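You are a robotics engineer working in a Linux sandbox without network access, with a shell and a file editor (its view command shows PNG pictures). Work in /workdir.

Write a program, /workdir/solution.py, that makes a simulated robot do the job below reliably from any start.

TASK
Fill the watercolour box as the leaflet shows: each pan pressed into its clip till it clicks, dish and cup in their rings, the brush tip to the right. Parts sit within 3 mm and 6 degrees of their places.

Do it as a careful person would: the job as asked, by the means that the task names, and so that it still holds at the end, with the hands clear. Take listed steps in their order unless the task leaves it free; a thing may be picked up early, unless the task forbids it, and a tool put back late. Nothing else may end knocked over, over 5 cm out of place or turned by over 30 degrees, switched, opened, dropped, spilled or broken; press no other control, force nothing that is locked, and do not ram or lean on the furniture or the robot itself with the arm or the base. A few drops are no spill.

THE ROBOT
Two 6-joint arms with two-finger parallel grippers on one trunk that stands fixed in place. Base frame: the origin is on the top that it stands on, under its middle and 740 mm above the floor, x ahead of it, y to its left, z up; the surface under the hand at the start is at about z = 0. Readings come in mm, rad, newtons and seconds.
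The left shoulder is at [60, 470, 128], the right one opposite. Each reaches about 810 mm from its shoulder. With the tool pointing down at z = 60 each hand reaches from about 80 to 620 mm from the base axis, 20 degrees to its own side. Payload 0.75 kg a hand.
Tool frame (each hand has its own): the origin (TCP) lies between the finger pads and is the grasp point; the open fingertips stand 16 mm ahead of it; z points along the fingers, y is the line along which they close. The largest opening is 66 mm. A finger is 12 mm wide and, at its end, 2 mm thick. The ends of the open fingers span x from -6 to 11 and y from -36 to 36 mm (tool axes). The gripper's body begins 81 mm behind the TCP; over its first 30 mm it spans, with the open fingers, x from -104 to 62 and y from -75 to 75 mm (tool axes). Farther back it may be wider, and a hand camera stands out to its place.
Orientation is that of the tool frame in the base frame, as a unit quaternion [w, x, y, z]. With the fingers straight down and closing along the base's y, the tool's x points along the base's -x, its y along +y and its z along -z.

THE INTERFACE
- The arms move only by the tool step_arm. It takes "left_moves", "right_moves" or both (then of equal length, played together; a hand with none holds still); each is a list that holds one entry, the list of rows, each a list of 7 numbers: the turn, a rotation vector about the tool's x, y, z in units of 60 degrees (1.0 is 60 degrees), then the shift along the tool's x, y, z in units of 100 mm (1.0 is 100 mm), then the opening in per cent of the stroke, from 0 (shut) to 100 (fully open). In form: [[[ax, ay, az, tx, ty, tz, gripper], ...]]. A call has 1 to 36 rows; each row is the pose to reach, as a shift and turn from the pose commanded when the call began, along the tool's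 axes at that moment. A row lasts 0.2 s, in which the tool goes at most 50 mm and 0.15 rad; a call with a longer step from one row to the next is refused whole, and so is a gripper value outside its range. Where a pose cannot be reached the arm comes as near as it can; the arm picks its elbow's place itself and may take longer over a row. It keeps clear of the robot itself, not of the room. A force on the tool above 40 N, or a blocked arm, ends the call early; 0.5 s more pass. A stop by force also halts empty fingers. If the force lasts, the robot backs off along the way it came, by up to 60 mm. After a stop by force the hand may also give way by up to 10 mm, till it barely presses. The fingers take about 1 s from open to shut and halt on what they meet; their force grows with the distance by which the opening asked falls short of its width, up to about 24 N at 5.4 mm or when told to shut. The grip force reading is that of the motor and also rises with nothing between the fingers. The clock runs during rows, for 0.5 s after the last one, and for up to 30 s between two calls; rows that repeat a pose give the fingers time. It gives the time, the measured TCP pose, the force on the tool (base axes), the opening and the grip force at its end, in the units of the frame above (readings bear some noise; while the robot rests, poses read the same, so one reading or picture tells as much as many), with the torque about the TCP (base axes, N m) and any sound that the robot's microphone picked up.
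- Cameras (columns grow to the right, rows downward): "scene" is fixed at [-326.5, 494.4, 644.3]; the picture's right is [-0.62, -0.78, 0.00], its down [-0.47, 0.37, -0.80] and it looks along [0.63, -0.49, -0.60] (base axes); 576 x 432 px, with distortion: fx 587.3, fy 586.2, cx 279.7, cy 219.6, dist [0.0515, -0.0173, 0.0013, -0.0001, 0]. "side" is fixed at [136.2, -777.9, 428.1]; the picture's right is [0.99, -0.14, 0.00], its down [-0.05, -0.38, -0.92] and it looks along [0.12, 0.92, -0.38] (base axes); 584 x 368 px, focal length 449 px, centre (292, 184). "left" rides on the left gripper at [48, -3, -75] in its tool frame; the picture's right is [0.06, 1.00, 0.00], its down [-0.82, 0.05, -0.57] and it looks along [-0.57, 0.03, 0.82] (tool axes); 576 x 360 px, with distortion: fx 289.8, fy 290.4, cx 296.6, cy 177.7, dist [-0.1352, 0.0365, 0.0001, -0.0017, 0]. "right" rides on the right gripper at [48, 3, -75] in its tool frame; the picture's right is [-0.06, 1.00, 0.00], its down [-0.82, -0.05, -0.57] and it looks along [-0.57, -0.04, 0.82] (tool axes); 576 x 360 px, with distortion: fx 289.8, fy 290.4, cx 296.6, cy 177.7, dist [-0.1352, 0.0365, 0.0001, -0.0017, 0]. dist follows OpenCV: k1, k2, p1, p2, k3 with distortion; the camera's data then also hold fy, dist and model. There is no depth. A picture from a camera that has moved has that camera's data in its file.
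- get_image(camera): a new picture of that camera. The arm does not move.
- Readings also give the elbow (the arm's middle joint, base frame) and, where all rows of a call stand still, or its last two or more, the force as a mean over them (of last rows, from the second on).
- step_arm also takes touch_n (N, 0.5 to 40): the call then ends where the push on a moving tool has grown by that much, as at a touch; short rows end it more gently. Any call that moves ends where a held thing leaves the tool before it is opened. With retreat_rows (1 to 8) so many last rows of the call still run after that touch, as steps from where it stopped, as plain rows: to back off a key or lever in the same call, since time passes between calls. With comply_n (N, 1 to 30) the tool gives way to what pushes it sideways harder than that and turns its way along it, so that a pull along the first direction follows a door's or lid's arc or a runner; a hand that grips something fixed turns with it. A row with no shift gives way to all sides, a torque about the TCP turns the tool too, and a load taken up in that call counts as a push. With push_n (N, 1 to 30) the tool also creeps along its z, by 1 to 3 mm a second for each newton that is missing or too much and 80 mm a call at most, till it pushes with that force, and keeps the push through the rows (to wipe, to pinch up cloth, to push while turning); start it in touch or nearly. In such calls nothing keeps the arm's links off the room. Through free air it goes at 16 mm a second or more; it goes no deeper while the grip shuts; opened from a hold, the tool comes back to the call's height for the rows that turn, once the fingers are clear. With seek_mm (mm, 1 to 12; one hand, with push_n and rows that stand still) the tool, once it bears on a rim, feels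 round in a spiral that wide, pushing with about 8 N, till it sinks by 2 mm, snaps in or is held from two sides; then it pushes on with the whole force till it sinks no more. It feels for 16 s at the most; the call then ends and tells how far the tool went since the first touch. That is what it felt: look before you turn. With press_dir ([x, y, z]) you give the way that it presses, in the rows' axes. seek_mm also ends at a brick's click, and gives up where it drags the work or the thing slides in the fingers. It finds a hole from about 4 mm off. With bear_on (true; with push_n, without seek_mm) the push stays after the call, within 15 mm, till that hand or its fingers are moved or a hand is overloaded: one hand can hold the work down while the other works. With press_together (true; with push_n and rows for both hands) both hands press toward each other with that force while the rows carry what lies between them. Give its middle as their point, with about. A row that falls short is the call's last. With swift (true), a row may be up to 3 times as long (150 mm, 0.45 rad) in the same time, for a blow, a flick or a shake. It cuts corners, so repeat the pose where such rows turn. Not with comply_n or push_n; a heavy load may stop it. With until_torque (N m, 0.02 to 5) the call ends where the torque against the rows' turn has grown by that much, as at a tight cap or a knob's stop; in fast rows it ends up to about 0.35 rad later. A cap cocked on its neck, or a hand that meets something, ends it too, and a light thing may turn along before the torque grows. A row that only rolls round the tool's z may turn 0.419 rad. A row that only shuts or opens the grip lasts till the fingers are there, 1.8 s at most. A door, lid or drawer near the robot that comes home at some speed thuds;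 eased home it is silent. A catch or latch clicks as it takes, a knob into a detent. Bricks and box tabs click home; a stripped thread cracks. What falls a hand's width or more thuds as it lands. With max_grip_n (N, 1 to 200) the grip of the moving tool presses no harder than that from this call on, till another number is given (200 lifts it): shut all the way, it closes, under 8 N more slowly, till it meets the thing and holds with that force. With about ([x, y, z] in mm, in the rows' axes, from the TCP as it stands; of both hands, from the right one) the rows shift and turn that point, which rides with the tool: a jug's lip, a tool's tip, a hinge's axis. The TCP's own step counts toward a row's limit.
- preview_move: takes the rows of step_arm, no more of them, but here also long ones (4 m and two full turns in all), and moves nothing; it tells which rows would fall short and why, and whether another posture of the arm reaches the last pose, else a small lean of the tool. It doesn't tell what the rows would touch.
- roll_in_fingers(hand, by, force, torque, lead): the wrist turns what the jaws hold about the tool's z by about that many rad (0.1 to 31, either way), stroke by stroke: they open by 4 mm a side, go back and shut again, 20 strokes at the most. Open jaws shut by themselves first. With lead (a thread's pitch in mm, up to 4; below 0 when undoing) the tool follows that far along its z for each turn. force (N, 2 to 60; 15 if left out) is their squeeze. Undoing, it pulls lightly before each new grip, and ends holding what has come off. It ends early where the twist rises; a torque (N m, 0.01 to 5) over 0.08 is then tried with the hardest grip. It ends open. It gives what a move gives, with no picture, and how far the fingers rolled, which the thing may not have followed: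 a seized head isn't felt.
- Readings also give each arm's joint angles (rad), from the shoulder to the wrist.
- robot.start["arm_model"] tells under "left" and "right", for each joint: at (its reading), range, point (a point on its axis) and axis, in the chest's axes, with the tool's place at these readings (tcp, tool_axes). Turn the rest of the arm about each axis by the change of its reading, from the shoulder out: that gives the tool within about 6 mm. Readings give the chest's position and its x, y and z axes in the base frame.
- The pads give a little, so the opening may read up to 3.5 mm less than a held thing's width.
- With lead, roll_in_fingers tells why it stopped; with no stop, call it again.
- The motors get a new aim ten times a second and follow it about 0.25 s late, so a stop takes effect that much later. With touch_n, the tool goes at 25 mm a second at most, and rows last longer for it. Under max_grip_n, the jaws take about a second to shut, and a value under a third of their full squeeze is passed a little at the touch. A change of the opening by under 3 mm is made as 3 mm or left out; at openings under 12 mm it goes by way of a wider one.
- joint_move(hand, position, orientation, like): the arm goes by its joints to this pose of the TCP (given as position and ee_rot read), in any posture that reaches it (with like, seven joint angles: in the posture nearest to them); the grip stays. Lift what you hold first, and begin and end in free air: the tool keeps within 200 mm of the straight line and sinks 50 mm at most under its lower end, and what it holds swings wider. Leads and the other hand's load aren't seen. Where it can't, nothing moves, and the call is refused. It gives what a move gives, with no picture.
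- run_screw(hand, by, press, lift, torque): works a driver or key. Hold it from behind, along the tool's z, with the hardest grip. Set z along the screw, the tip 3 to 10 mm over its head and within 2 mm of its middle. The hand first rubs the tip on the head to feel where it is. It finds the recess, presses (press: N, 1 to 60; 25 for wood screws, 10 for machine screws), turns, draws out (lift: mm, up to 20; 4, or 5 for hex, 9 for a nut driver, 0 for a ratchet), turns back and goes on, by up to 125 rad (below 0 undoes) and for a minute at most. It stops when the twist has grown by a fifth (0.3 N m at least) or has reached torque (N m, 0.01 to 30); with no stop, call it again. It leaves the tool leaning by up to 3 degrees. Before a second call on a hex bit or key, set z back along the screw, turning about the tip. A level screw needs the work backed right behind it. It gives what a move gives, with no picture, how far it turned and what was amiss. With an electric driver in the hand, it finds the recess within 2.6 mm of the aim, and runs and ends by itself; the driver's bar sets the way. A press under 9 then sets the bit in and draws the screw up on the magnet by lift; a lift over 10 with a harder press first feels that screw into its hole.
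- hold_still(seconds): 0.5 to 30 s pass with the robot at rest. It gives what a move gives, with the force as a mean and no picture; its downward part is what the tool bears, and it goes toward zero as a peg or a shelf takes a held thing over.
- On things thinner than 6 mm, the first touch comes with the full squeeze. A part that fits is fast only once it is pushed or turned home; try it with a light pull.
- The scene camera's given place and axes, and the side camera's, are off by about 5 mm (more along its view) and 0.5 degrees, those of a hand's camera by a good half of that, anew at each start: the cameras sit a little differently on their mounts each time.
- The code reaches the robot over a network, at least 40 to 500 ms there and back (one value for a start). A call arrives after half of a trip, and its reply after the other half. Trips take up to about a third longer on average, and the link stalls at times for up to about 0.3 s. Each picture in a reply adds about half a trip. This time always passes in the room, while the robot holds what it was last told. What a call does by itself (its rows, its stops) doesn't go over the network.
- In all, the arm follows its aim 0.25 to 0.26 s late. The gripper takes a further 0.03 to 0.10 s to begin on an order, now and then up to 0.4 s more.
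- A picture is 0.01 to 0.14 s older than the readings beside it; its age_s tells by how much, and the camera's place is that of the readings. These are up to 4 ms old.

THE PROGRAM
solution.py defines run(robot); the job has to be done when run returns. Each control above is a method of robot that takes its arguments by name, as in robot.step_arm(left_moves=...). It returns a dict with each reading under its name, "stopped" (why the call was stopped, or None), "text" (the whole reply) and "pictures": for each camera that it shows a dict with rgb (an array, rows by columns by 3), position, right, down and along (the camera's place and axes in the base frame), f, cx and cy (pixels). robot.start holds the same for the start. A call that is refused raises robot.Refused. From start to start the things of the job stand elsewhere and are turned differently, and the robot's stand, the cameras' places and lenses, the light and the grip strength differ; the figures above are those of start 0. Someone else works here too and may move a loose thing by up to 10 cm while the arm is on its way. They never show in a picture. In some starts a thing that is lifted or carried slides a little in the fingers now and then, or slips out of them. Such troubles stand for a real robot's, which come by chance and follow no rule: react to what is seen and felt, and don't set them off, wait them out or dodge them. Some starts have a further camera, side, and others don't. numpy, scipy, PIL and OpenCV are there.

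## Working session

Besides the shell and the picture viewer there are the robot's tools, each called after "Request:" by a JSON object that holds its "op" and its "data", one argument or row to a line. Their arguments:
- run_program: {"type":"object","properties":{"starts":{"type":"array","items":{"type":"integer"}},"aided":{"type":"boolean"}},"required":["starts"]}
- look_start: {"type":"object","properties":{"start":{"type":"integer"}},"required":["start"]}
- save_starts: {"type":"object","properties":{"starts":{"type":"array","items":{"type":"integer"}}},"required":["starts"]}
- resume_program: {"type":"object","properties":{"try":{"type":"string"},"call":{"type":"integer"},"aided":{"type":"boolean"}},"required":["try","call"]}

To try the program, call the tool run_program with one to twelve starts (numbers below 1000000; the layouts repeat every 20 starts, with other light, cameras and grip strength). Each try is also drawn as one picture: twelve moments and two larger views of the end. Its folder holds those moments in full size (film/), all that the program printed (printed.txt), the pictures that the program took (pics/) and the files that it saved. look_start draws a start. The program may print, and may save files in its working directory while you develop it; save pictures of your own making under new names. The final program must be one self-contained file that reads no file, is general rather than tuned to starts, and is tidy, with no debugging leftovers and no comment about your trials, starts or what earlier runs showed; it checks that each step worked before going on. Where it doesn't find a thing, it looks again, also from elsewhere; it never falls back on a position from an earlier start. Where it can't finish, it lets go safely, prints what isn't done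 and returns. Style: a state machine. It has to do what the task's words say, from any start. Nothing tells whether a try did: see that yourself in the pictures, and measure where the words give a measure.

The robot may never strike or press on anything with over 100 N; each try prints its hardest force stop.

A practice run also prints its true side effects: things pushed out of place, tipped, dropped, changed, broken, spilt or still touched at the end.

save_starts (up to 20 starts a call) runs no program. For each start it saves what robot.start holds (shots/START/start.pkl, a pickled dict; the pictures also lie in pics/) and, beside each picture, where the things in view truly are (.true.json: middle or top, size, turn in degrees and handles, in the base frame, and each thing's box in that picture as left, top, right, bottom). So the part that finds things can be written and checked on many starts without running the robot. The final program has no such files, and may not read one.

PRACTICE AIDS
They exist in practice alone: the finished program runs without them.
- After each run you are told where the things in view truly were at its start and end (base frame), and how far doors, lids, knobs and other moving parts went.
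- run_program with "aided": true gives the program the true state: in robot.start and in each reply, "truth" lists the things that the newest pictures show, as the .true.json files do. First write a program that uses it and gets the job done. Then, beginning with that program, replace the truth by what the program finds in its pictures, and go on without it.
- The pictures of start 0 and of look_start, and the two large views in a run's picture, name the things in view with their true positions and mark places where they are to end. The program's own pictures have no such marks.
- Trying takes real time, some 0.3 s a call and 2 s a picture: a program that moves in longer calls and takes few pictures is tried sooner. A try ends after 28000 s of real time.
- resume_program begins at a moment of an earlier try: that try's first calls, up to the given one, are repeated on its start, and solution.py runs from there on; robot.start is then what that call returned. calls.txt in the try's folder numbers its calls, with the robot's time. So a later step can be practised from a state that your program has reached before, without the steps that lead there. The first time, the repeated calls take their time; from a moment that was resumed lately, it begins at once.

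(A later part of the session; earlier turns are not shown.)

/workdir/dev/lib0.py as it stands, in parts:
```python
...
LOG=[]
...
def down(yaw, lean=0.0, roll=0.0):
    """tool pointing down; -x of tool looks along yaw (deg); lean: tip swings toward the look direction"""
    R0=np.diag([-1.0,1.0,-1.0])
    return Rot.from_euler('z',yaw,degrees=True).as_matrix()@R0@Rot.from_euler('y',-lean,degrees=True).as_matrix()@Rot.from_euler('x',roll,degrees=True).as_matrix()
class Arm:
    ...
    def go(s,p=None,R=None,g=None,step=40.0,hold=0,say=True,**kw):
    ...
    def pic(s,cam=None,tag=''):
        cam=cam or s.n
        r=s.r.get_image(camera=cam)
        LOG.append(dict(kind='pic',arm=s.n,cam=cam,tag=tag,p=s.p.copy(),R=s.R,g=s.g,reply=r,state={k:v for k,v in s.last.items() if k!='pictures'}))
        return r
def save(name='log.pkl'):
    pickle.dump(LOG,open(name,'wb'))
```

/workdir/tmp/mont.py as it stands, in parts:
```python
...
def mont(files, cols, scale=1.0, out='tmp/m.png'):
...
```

View /workdir/tmp/a.png

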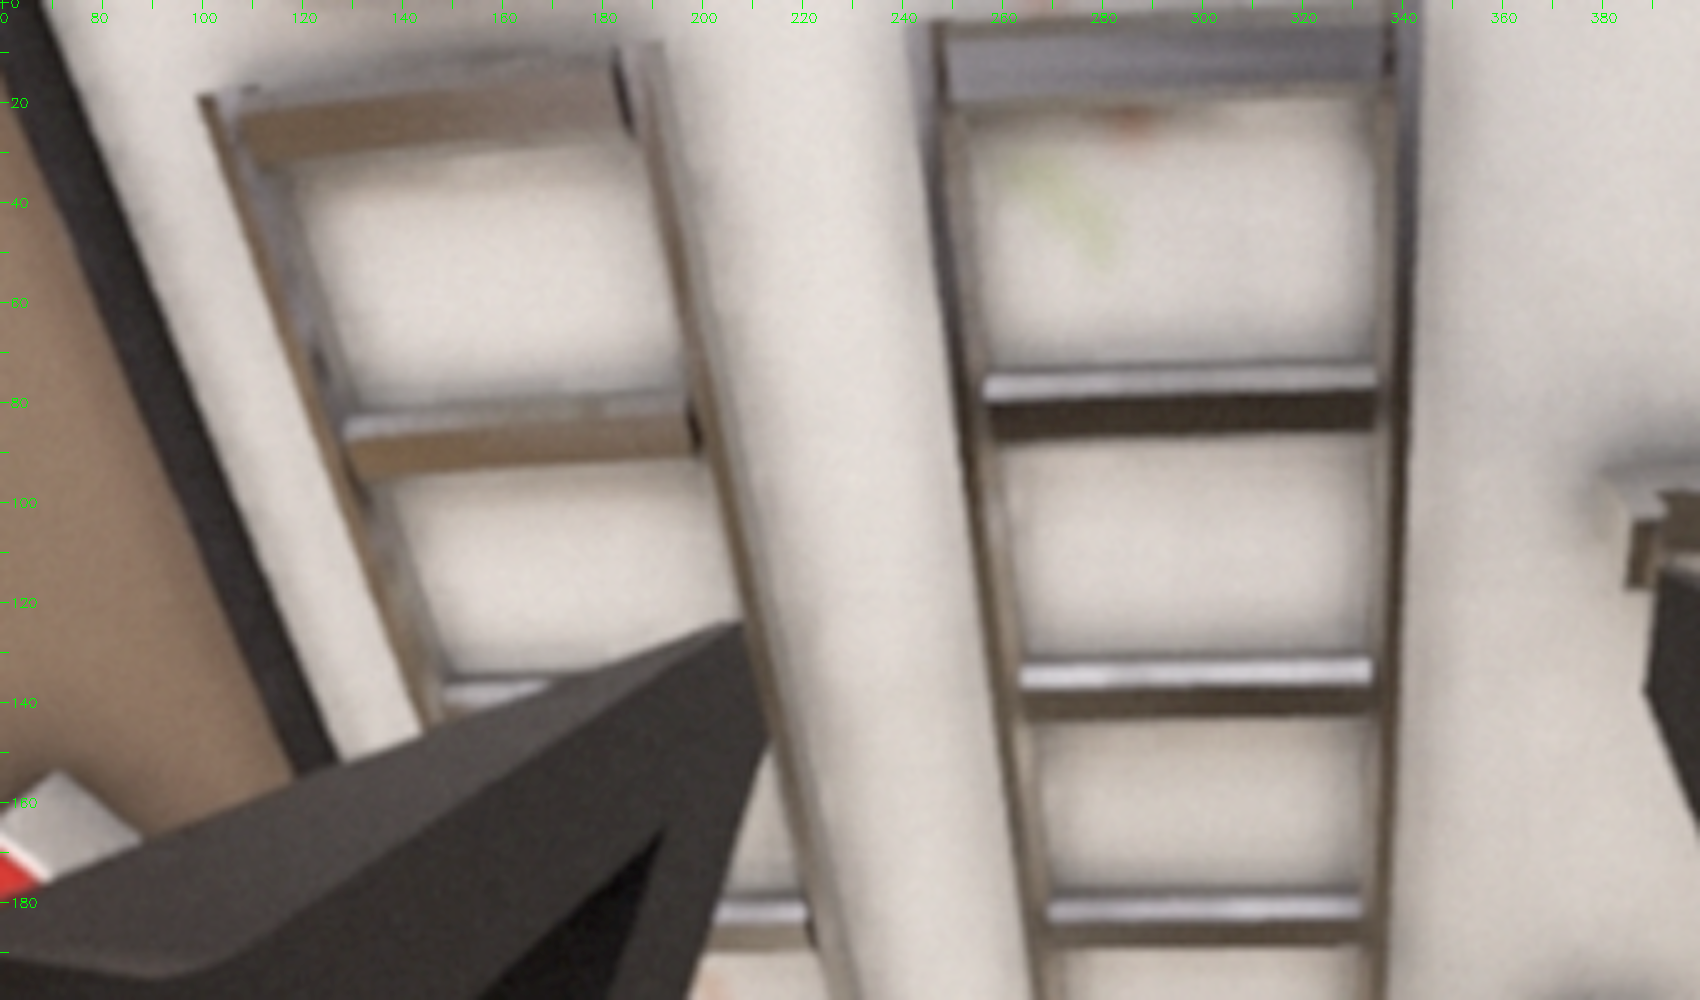

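```bash
cd /workdir; cat > dev/cam.py <<'E'
import numpy as np, cv2, pickle
from scipy.spatial.transform import Rotation as Rot
class Cam:
    def __init__(s,pic):
        s.rgb=pic['rgb']; s.h,s.w=s.rgb.shape[:2]
        s.K=np.array([[pic['f'],0,pic['cx']],[0,pic.get('fy',pic['f']),pic['cy']],[0,0,1.0]])
        s.dist=np.array(pic.get('dist',np.zeros(5)),float)
        R=np.array([pic['right'],pic['down'],pic['along']],float).T
        u,_,vt=np.linalg.svd(R); s.R=u@vt; s.p=np.array(pic['position'],float)
    def pix(s,C):
        z=np.maximum(C[...,2],1e-3); x=C[...,0]/z; y=C[...,1]/z; r2=x*x+y*y
        k1,k2,p1,p2,k3=s.dist; d=1+r2*(k1+r2*(k2+r2*k3))
        return np.stack([s.K[0,0]*(x*d+2*p1*x*y+p2*(r2+2*x*x))+s.K[0,2], s.K[1,1]*(y*d+p1*(r2+2*y*y)+2*p2*x*y)+s.K[1,2]],-1)
    def project(s,P,R=None,p=None):
        R=s.R if R is None else R; p=s.p if p is None else p
        return s.pix((np.asarray(P,float)-p)@R)
    def rays(s,uv):
        n=cv2.undistortPointsIter(np.asarray(uv,float).reshape(-1,1,2),s.K,s.dist,None,None,(3,40,1e-9)).reshape(-1,2)
        return np.c_[n,np.ones(len(n))]@s.R.T
    def onplane(s,uv,z):
        d=s.rays(uv); return s.p+d*((z-s.p[2])/d[:,2])[:,None]
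def loadpics(run):
    L=pickle.load(open(run+'/log.pkl','rb'))
    return [e for e in L if e['kind']=='pic']
E
cat > tmp/t1.py <<'E'
import sys; sys.path[:0]=['dev','tmp']
from cam import *; from mont import mont
E=loadpics('runs/003_start11')
ims=[]
for i,e in enumerate(E[:8]):
    c=Cam(e['reply']['pictures'][e['cam']])
    im=cv2.resize(c.rgb[...,::-1],None,fx=1.5,fy=1.5)
    b=[t for t in e['reply']['truth'] if 'paint box' in t['name']][0]; print(i,b)
    cx,cy=b['centre'][:2]
    cs=np.array([[78,108],[78,-108],[-78,-108],[-78,108],[78,108]])
    for z in (12,20):
      for a,bb in zip(cs[:-1],cs[1:]):
        P=np.c_[np.linspace(a,bb,30)+[cx,cy],np.full(30,z)]
        cv2.polylines(im,[(c.project(P)*1.5).astype(np.int32)],False,(0,255,0) if z==12 else (255,255,0),1)
    ims.append(im)
mont(ims,2,1,'tmp/a.png')
print({k:v for k,v in E[2]['reply']['pictures']['right'].items() if k!='rgb'}); print(E[2]['reply']['truth'])
E
python3 tmp/t1.py
```

```text
0 {'name': 'enamel paint box', 'centre': [295.0, -40.0, 20.0], 'size': [216.0, 156.0, 16.0], 'yaw': -90.0, 'tilt': 0, 'foot_top_z': [12.0, 29.0]}
1 {'name': 'enamel paint box', 'centre': [295.0, -40.0, 20.0], 'size': [216.0, 156.0, 16.0], 'yaw': -90.0, 'tilt': 0, 'foot_top_z': [12.0, 29.0]}
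2 {'name': 'enamel paint box', 'centre': [295.0, -40.0, 20.0], 'size': [216.0, 156.0, 16.0], 'yaw': -90.0, 'tilt': 0, 'foot_top_z': [12.0, 29.0]}
3 {'name': 'enamel paint box', 'centre': [295.0, -40.0, 20.0], 'size': [216.0, 156.0, 16.0], 'yaw': -90.0, 'tilt': 0, 'foot_top_z': [12.0, 29.0]}
4 {'name': 'enamel paint box', 'centre': [295.0, -40.0, 20.0], 'size': [216.0, 156.0, 16.0], 'yaw': -90.0, 'tilt': 0, 'foot_top_z': [12.0, 29.0]}
5 {'name': 'enamel paint box', 'centre': [295.0, -42.0, 20.0], 'size': [216.0, 156.0, 16.0], 'yaw': -90.0, 'tilt': 0, 'foot_top_z': [12.0, 29.0]}
6 {'name': 'enamel paint box', 'centre': [295.0, -42.0, 20.0], 'size': [216.0, 156.0, 16.0], 'yaw': -90.0, 'tilt': 0, 'foot_top_z': [12.0, 29.0]}
7 {'name': 'enamel paint box', 'centre': [295.0, -42.0, 20.0], 'size': [216.0, 156.0, 16.0], 'yaw': -90.0, 'tilt': 0, 'foot_top_z': [12.0, 29.0]}
{'position': array([262. , -35.1, 189.8]), 'right': array([ 0.0584,  0.9976, -0.0355]), 'down': array([ 0.9847, -0.0517,  0.1665]), 'along': array([ 0.1643, -0.0447, -0.9854]), 'f': 289.8, 'cx': 296.6, 'cy': 177.7, 'fy': 290.4, 'dist': array([-1.352e-01,  3.650e-02,  1.000e-04, -1.700e-03,  0.000e+00]), 'model': 'radial', 'age_s': 0.127}
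[{'name': 'porcelain mixing dish', 'centre': [360.0, -237.0, 20.0], 'size': [49.0, 49.0, 16.0], 'yaw': -128.0, 'tilt': 0, 'foot_top_z': [12.0, 28.0]}, {'name': 'copper water cup', 'centre': [411.0, -342.0, 29.0], 'size': [33.0, 33.0, 34.0], 'yaw': -164.0, 'tilt': 0, 'foot_top_z': [12.0, 46.0]}, {'name': 'pocket brush', 'centre': [226.0, -296.0, 23.0], 'size': [153.0, 10.0, 10.0], 'yaw': -90.0, 'tilt': 5, 'foot_top_z': [18.0, 28.0]}, {'name': 'paint pan', 'centre': [305.0, 161.0, 18.0], 'size': [19.0, 30.0, 12.0], 'yaw': -86.0, 'tilt': 0, 'foot_top_z': [12.0, 24.0]}, {'name': 'paint pan', 'centre': [238.0, 228.0, 18.0], 'size': [19.0, 30.0, 12.0], 'yaw': 79.0, 'tilt': 0, 'foot_top_z': [12.0, 24.0]}, {'name': 'paint pan', 'centre': [408.0, 2.0, 18.0], 'size': [19.0, 30.0, 12.0], 'yaw': 34.0, 'tilt': 0, 'foot_top_z': [12.0, 24.0]}, {'name': 'paint pan', 'centre': [210.0, 114.0, 18.0], 'size': [19.0, 30.0, 12.0], 'yaw': -132.0, 'tilt': 0, 'foot_top_z': [12.0, 24.0]}, {'name': 'paint pan', 'centre': [336.0, 256.0, 18.0], 'size': [19.0, 30.0, 12.0], 'yaw': 42.0, 'tilt': 0, 'foot_top_z': [12.0, 24.0]}, {'name': 'paint pan', 'centre': [455.0, 143.0, 18.0], 'size': [19.0, 30.0, 12.0], 'yaw': 27.0, 'tilt': 0, 'foot_top_z': [12.0, 24.0]}, {'name': 'paint pan', 'centre': [235.0, 265.0, 18.0], 'size': [19.0, 30.0, 12.0], 'yaw': -95.0, 'tilt': 0, 'foot_top_z': [12.0, 24.0]}, {'name': 'paint pan', 'centre': [305.0, 213.0, 18.0], 'size': [19.0, 30.0, 12.0], 'yaw': -93.0, 'tilt': 0, 'foot_top_z': [12.0, 24.0]}, {'name': 'paint pan', 'centre': [235.0, 161.0, 18.0], 'size': [19.0, 30.0, 12.0], 'yaw': -92.0, 'tilt': 0, 'foot_top_z': [12.0, 24.0]}, {'name': 'paint pan', 'centre': [321.0, 96.0, 18.0], 'size': [19.0, 30.0, 12.0], 'yaw': 116.0, 'tilt': 0, 'foot_top_z': [12.0, 24.0]}, {'name': 'enamel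 paint box', 'centre': [295.0, -40.0, 20.0], 'size': [216.0, 156.0, 16.0], 'yaw': -90.0, 'tilt': 0, 'foot_top_z': [12.0, 29.0]}, {'name': 'watercolour ware board', 'centre': [320.0, -40.0, 12.0], 'size': [700.0, 280.0, 24.0], 'yaw': -90.0, 'tilt': 0, 'foot_top_z': [0.0, 25.0]}, {'name': 'watercolour box leaflet', 'centre': [590.0, -38.0, 133.0], 'size': [420.0, 193.0, 265.0], 'yaw': -88.0, 'tilt': 0, 'foot_top_z': [0.0, 265.0]}]/workdir/tmp/t1.py:14: RuntimeWarning: invalid value encountered in cast
  cv2.polylines(im,[(c.project(P)*1.5).astype(np.int32)],False,(0,255,0) if z==12 else (255,255,0),1)
```

View /workdir/tmp/a.png

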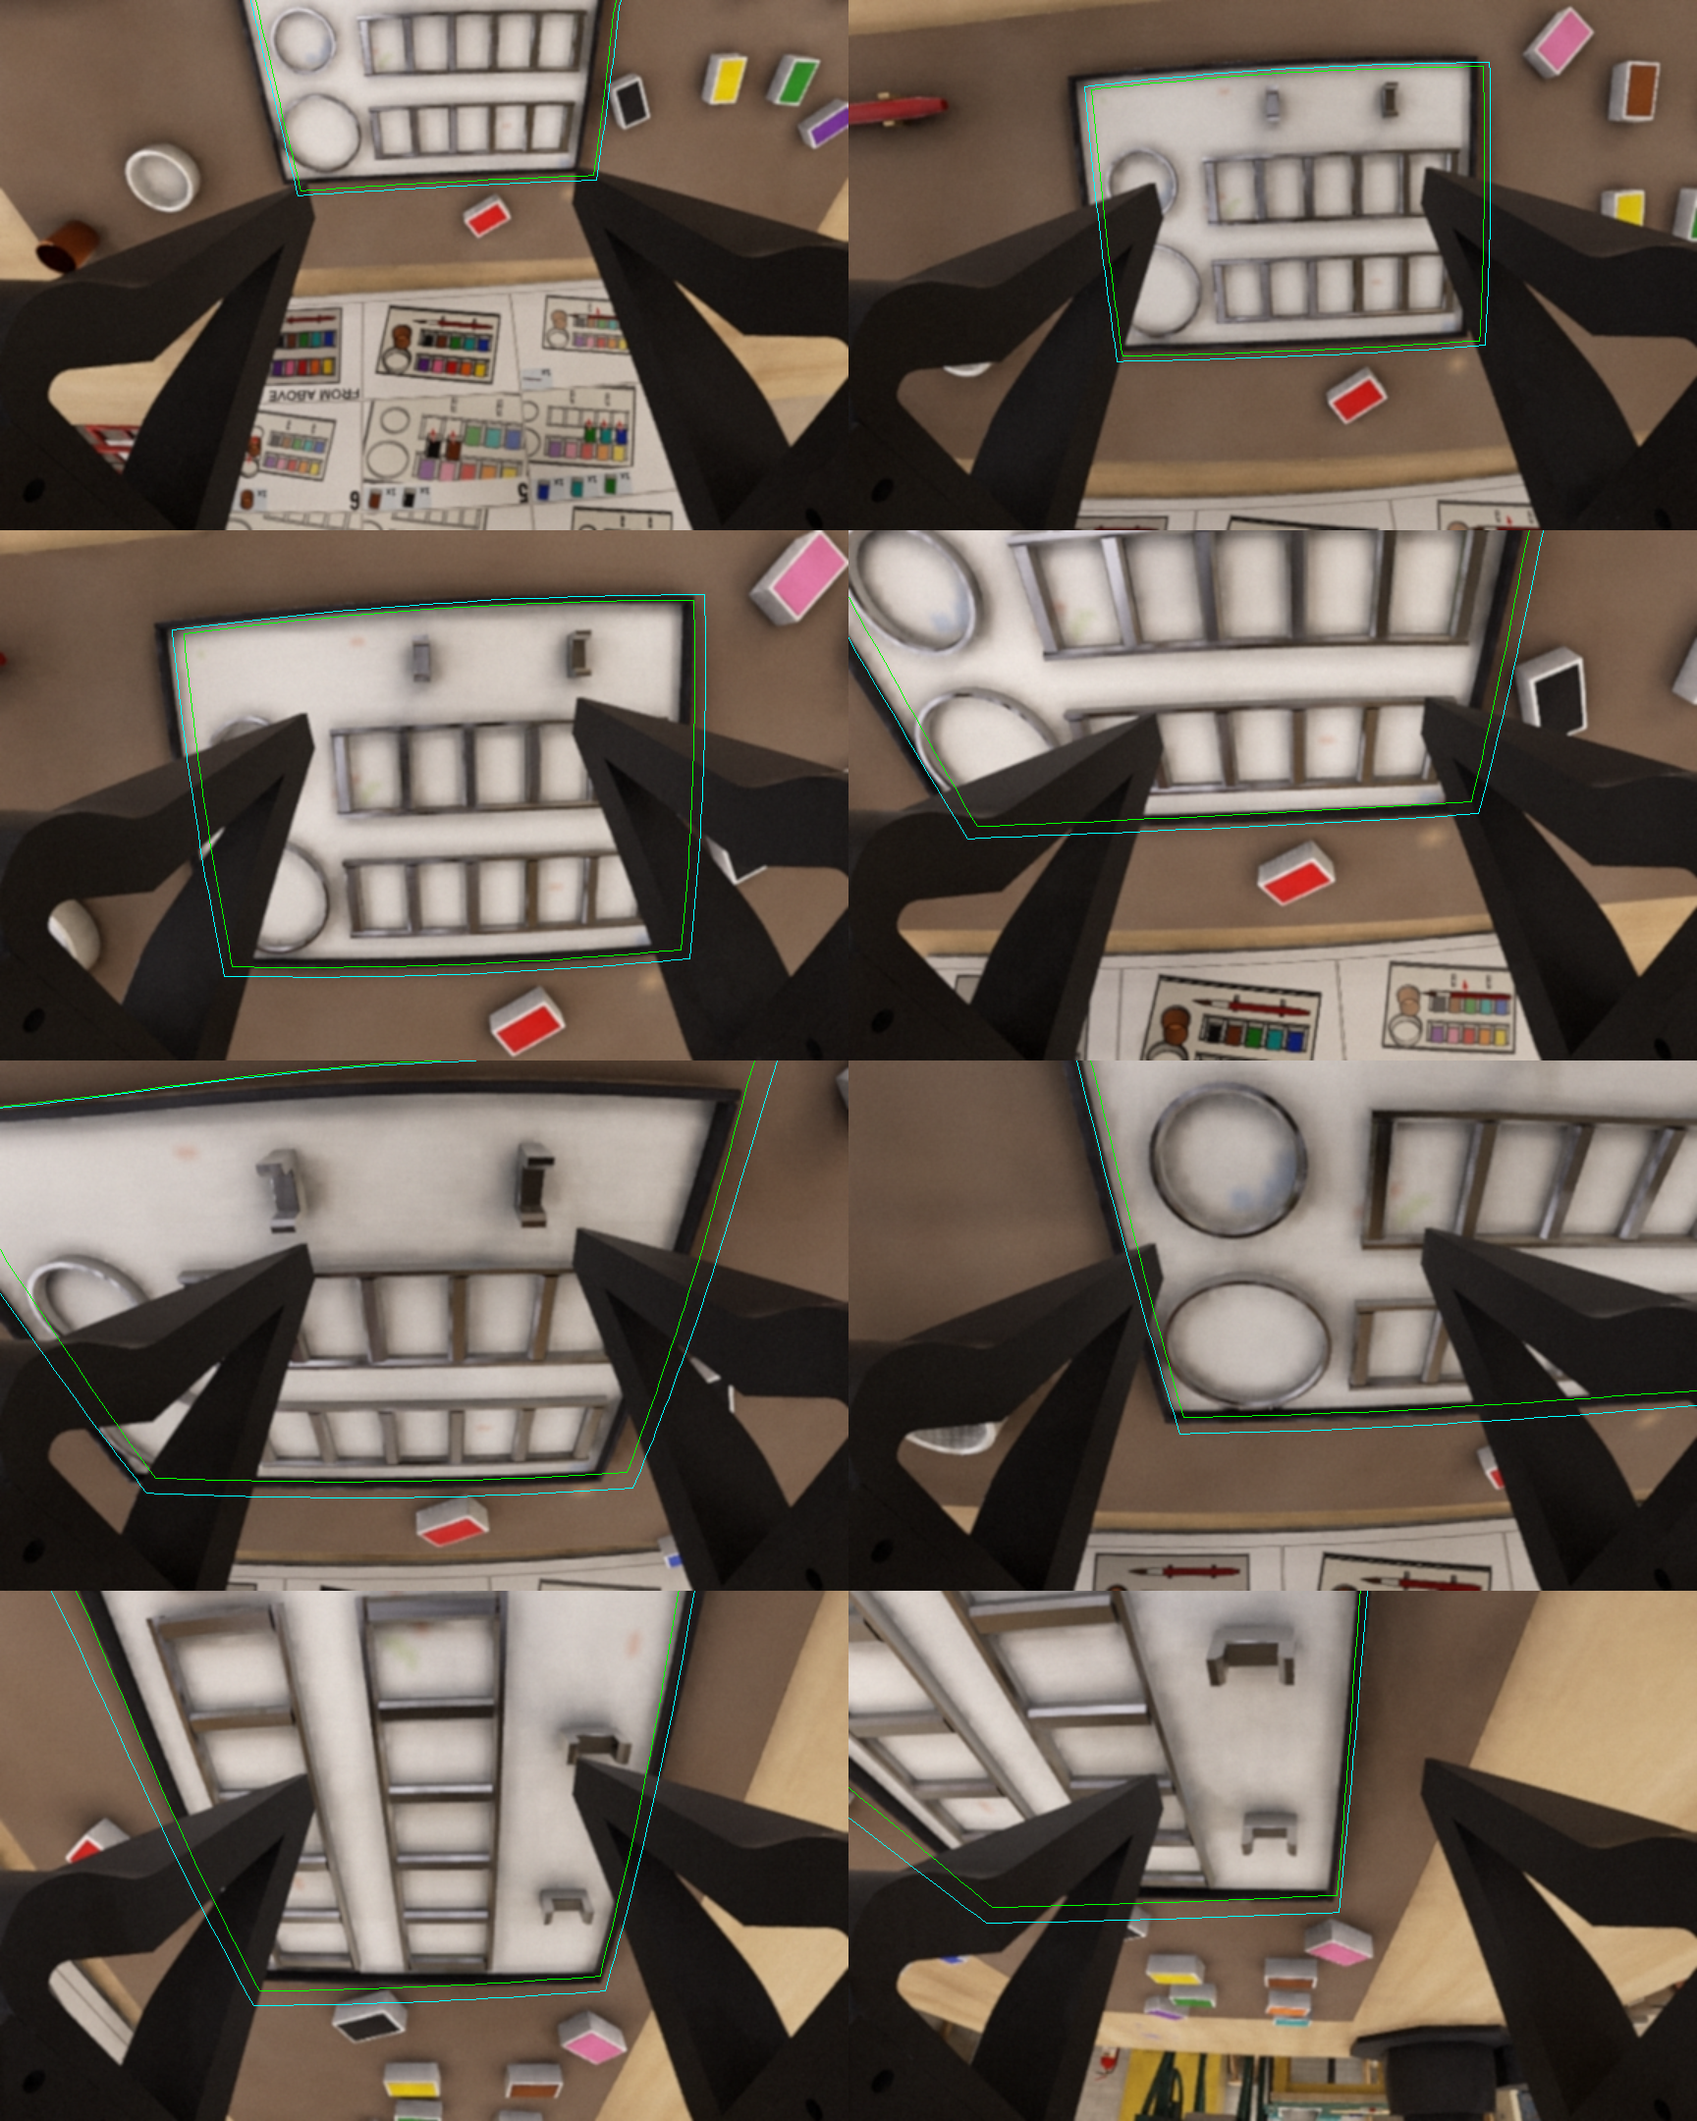

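```bash
cd /workdir; cat > tmp/t2.py <<'E'
import sys; sys.path[:0]=['dev','tmp']
from cam import *; from mont import mont
from scipy.optimize import least_squares
from scipy.ndimage import map_coordinates, gaussian_filter
E=loadpics('runs/003_start11')
def rimpts(zt,wall):
    P=[];T=[];N=[];S=[]
    for hx,hy,sg in((78,108,1),(78-wall,108-wall,-1)):
        for n in([1,0],[-1,0],[0,1],[0,-1]):
            n=np.array(n+[0],float); t=np.array([-n[1],n[0],0]); L=hy if n[0] else hx
            for s in np.arange(-L+8,L-7,3):
                P.append(n*[hx,hy,0]+t*s+[0,0,zt]);T.append(t);N.append(n*sg);S.append(sg)
    return map(np.array,(P,T,N,S))
out=[]
for i in (1,2,3,5,6):
    e=E[i]; c=Cam(e['reply']['pictures'][e['cam']]); c.p=c.p-[295,-40 if i<5 else -42,0]
    g=gaussian_filter(c.rgb.astype(float).mean(2),0.7)
    R0,p0=c.R.copy(),c.p.copy()
    for rng in (20,20,10,5,3,3):
        P,T,N,S=rimpts(18,2.5)
        vis=((c.p-P)*N).sum(1)>0
        P[vis&(S>0),2]=12;P[vis&(S<0),2]=14.5
        k=(S<0)|(rng<10); P,T,N=P[k],T[k],N[k]
        u=c.project(P); t=c.project(P+T*.5)-u; t/=np.linalg.norm(t,axis=1)[:,None]; n=np.c_[-t[:,1],t[:,0]]
        n*=np.sign(((c.project(P+N*.5)-u)*n).sum(1))[:,None]
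        ok=(u[:,0]>3)&(u[:,0]<572)&(u[:,1]>3)&(u[:,1]<356)
        s=np.arange(-rng,rng+.1,.25); X=u[:,None]+s[None,:,None]*n[:,None]
        v=map_coordinates(g,[X[...,1],X[...,0]],order=1,mode='nearest'); d=np.gradient(v,axis=1)*4
        j=d.argmax(1); ok&=(d.max(1)>(20 if rng>=10 else 6))&(j>0)&(j<len(s)-1)
        q=u+s[j][:,None]*n
        def res(x):
            return np.r_[((c.project(P[ok],Rot.from_rotvec(x[:3]).as_matrix()@R0,p0+x[3:])-q[ok])*n[ok]).sum(1),x[:3]/.05,x[3:]/8]
        x=least_squares(res,np.zeros(6),loss='cauchy',f_scale=max(.4,rng/8)).x
        c.R=Rot.from_rotvec(x[:3]).as_matrix()@R0; c.p=p0+x[3:]
    print(i,np.degrees(x[:3]).round(2),x[3:].round(1),np.median(abs(res(x))),ok.sum())
    sc=7
    yy,xx=np.meshgrid(np.arange(115,-115,-1/sc),np.arange(85,-85,-1/sc))
    u=c.project(np.stack([xx,yy,np.full_like(xx,18)],-1)).astype(np.float32)
    im=cv2.remap(np.ascontiguousarray(c.rgb[...,::-1]),u[...,0],u[...,1],cv2.INTER_CUBIC)
    for y in range(-110,111,10):
        X=(115-y)*sc; cv2.line(im,(X,0),(X,12),(0,255,0)); cv2.putText(im,str(y),(X-12,28),0,.5,(0,255,0))
        for x in range(-80,81,10): cv2.circle(im,(X,(85-x)*sc),1,(0,160,0),-1)
    for x in range(-80,81,10):
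        Y=(85-x)*sc; cv2.putText(im,str(x),(2,Y+5),0,.5,(0,255,0))
    cv2.imwrite(f'tmp/r{i}.png',im)
E
python3 tmp/t2.py
```

```text
1 [ 0.88 -2.87  0.51] [-6.9  4.5 -2. ] 0.2547187431670851 333
2 [ 0.93 -2.74  0.86] [-6.8  3.1 -2.1] 0.28577263933117725 321
3 [ 1.2  -1.94  2.26] [-6.7  1.1 -0.2] 0.420544449099963 161
5 [ 0.41 -1.22  1.18] [ 10.1  -1.6 -10.3] 0.23349739356297425 126
6 [ 1.21 -2.34  1.81] [-2.3  2.4 -0.3] 0.5036509038992971 187
```

View /workdir/tmp/r1.png

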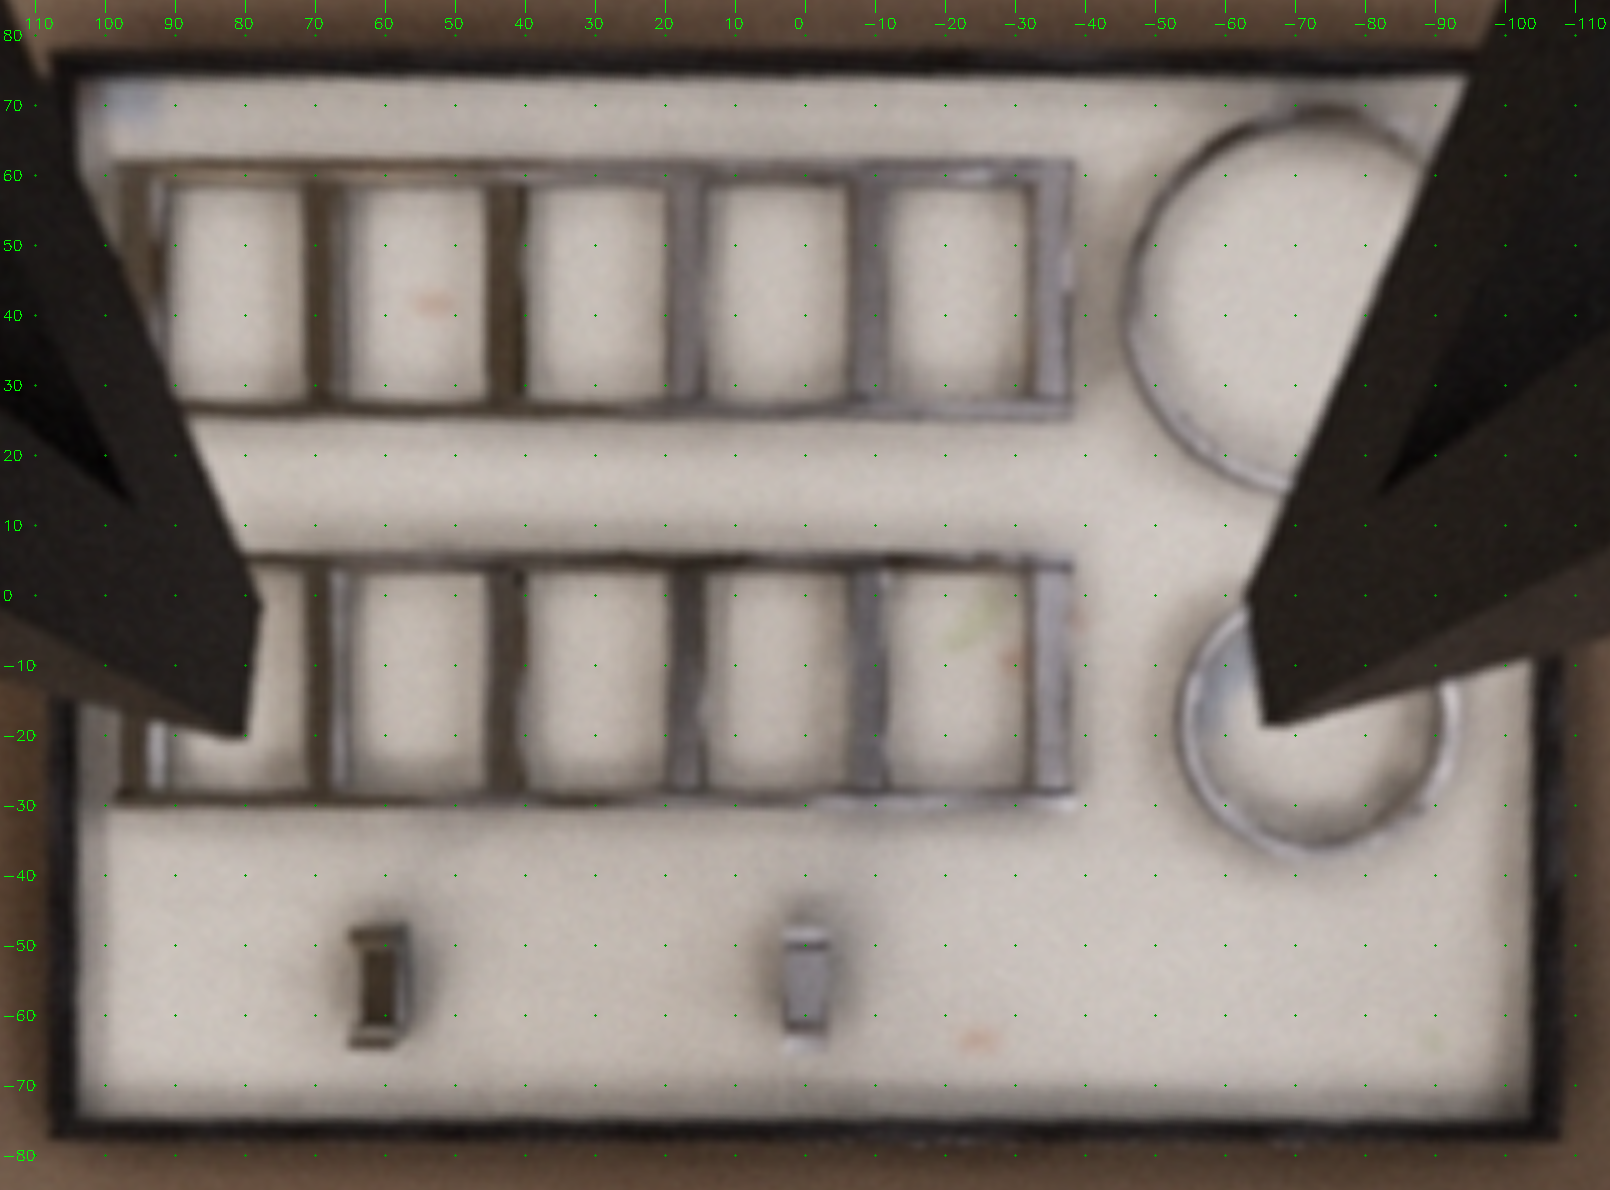

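```bash
cd /workdir; cat > dev/e2.py <<'E'
def run(robot):
    L=Arm(robot,'left'); R=Arm(robot,'right')
    LOG.append(dict(kind='start',reply=robot.start))
    T=robot.start['truth']
    b=[t for t in T if 'paint box' in t['name']][0]; B=np.array(b['centre'][:2]+[0.0])
    rng=np.random.default_rng(int(B[0]+B[1]))
    try:
        R.go([250,-420,230],down(0)); L.go([250,400,230],down(0))
        for A,sg in((L,-1),(R,1)):
            A.go(B+[0,-sg*120,160],down(sg*60,5))
            views=[([0,-sg*80,150],60,0),([20,-sg*40,110],90,10),([-20,-sg*70,80],90,10),([44,-sg*82,66],90,10),([44,-sg*30,66],90,15),([44,sg*22,66],90,20),
                   ([-12,-sg*82,66],90,10),([-12,-sg*30,66],90,15),([-12,sg*22,66],90,20),([-30,-sg*70,75],60,0),([-30,-sg*60,75],30,0),([0,-sg*60,75],0,0),([30,-sg*60,75],-30,0),
                   ([0,-sg*80,130],0,-20),([-20,-sg*100,100],30,-10),([-40,-sg*120,100],120,0),([0,-sg*80,100],150,0),([30,-sg*80,100],180,0),([0,-sg*150,130],90,0),([0,-sg*200,90],90,0),([-70,-sg*150,90],60,0),([80,-sg*150,90],120,0)]
            for p,yaw,lean in views:
                A.go(B+p,down(sg*yaw,lean),hold=1); A.pic()
            A.go(B+[44,-sg*56,75],down(sg*90,12))
            for k in range(40):
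                s=[1,2,4,8][k%4]
                c=B+[44,-sg*56,75]
                p=A.p+rng.normal(0,s,3)+.2*(c-A.p); p[2]=max(p[2],68)
                A.go(p,Rot.from_rotvec(rng.normal(0,.003*s,3)).as_matrix()@down(sg*90,12),hold=k%3)
                if k%2: A.pic()
            A.go(A.p+[0,0,80])
            A.go([250,-sg*400,230],down(0))
        for g in (100,80,60,45,30,15,0):
            L.go(g=g,hold=3); L.pic()
        for g in (100,80,60,45,30,15,0):
            R.go(g=g,hold=3); R.pic()
    finally:
        save()
E
cat dev/lib0.py dev/e2.py > solution.py
```

```text
(no output)
```

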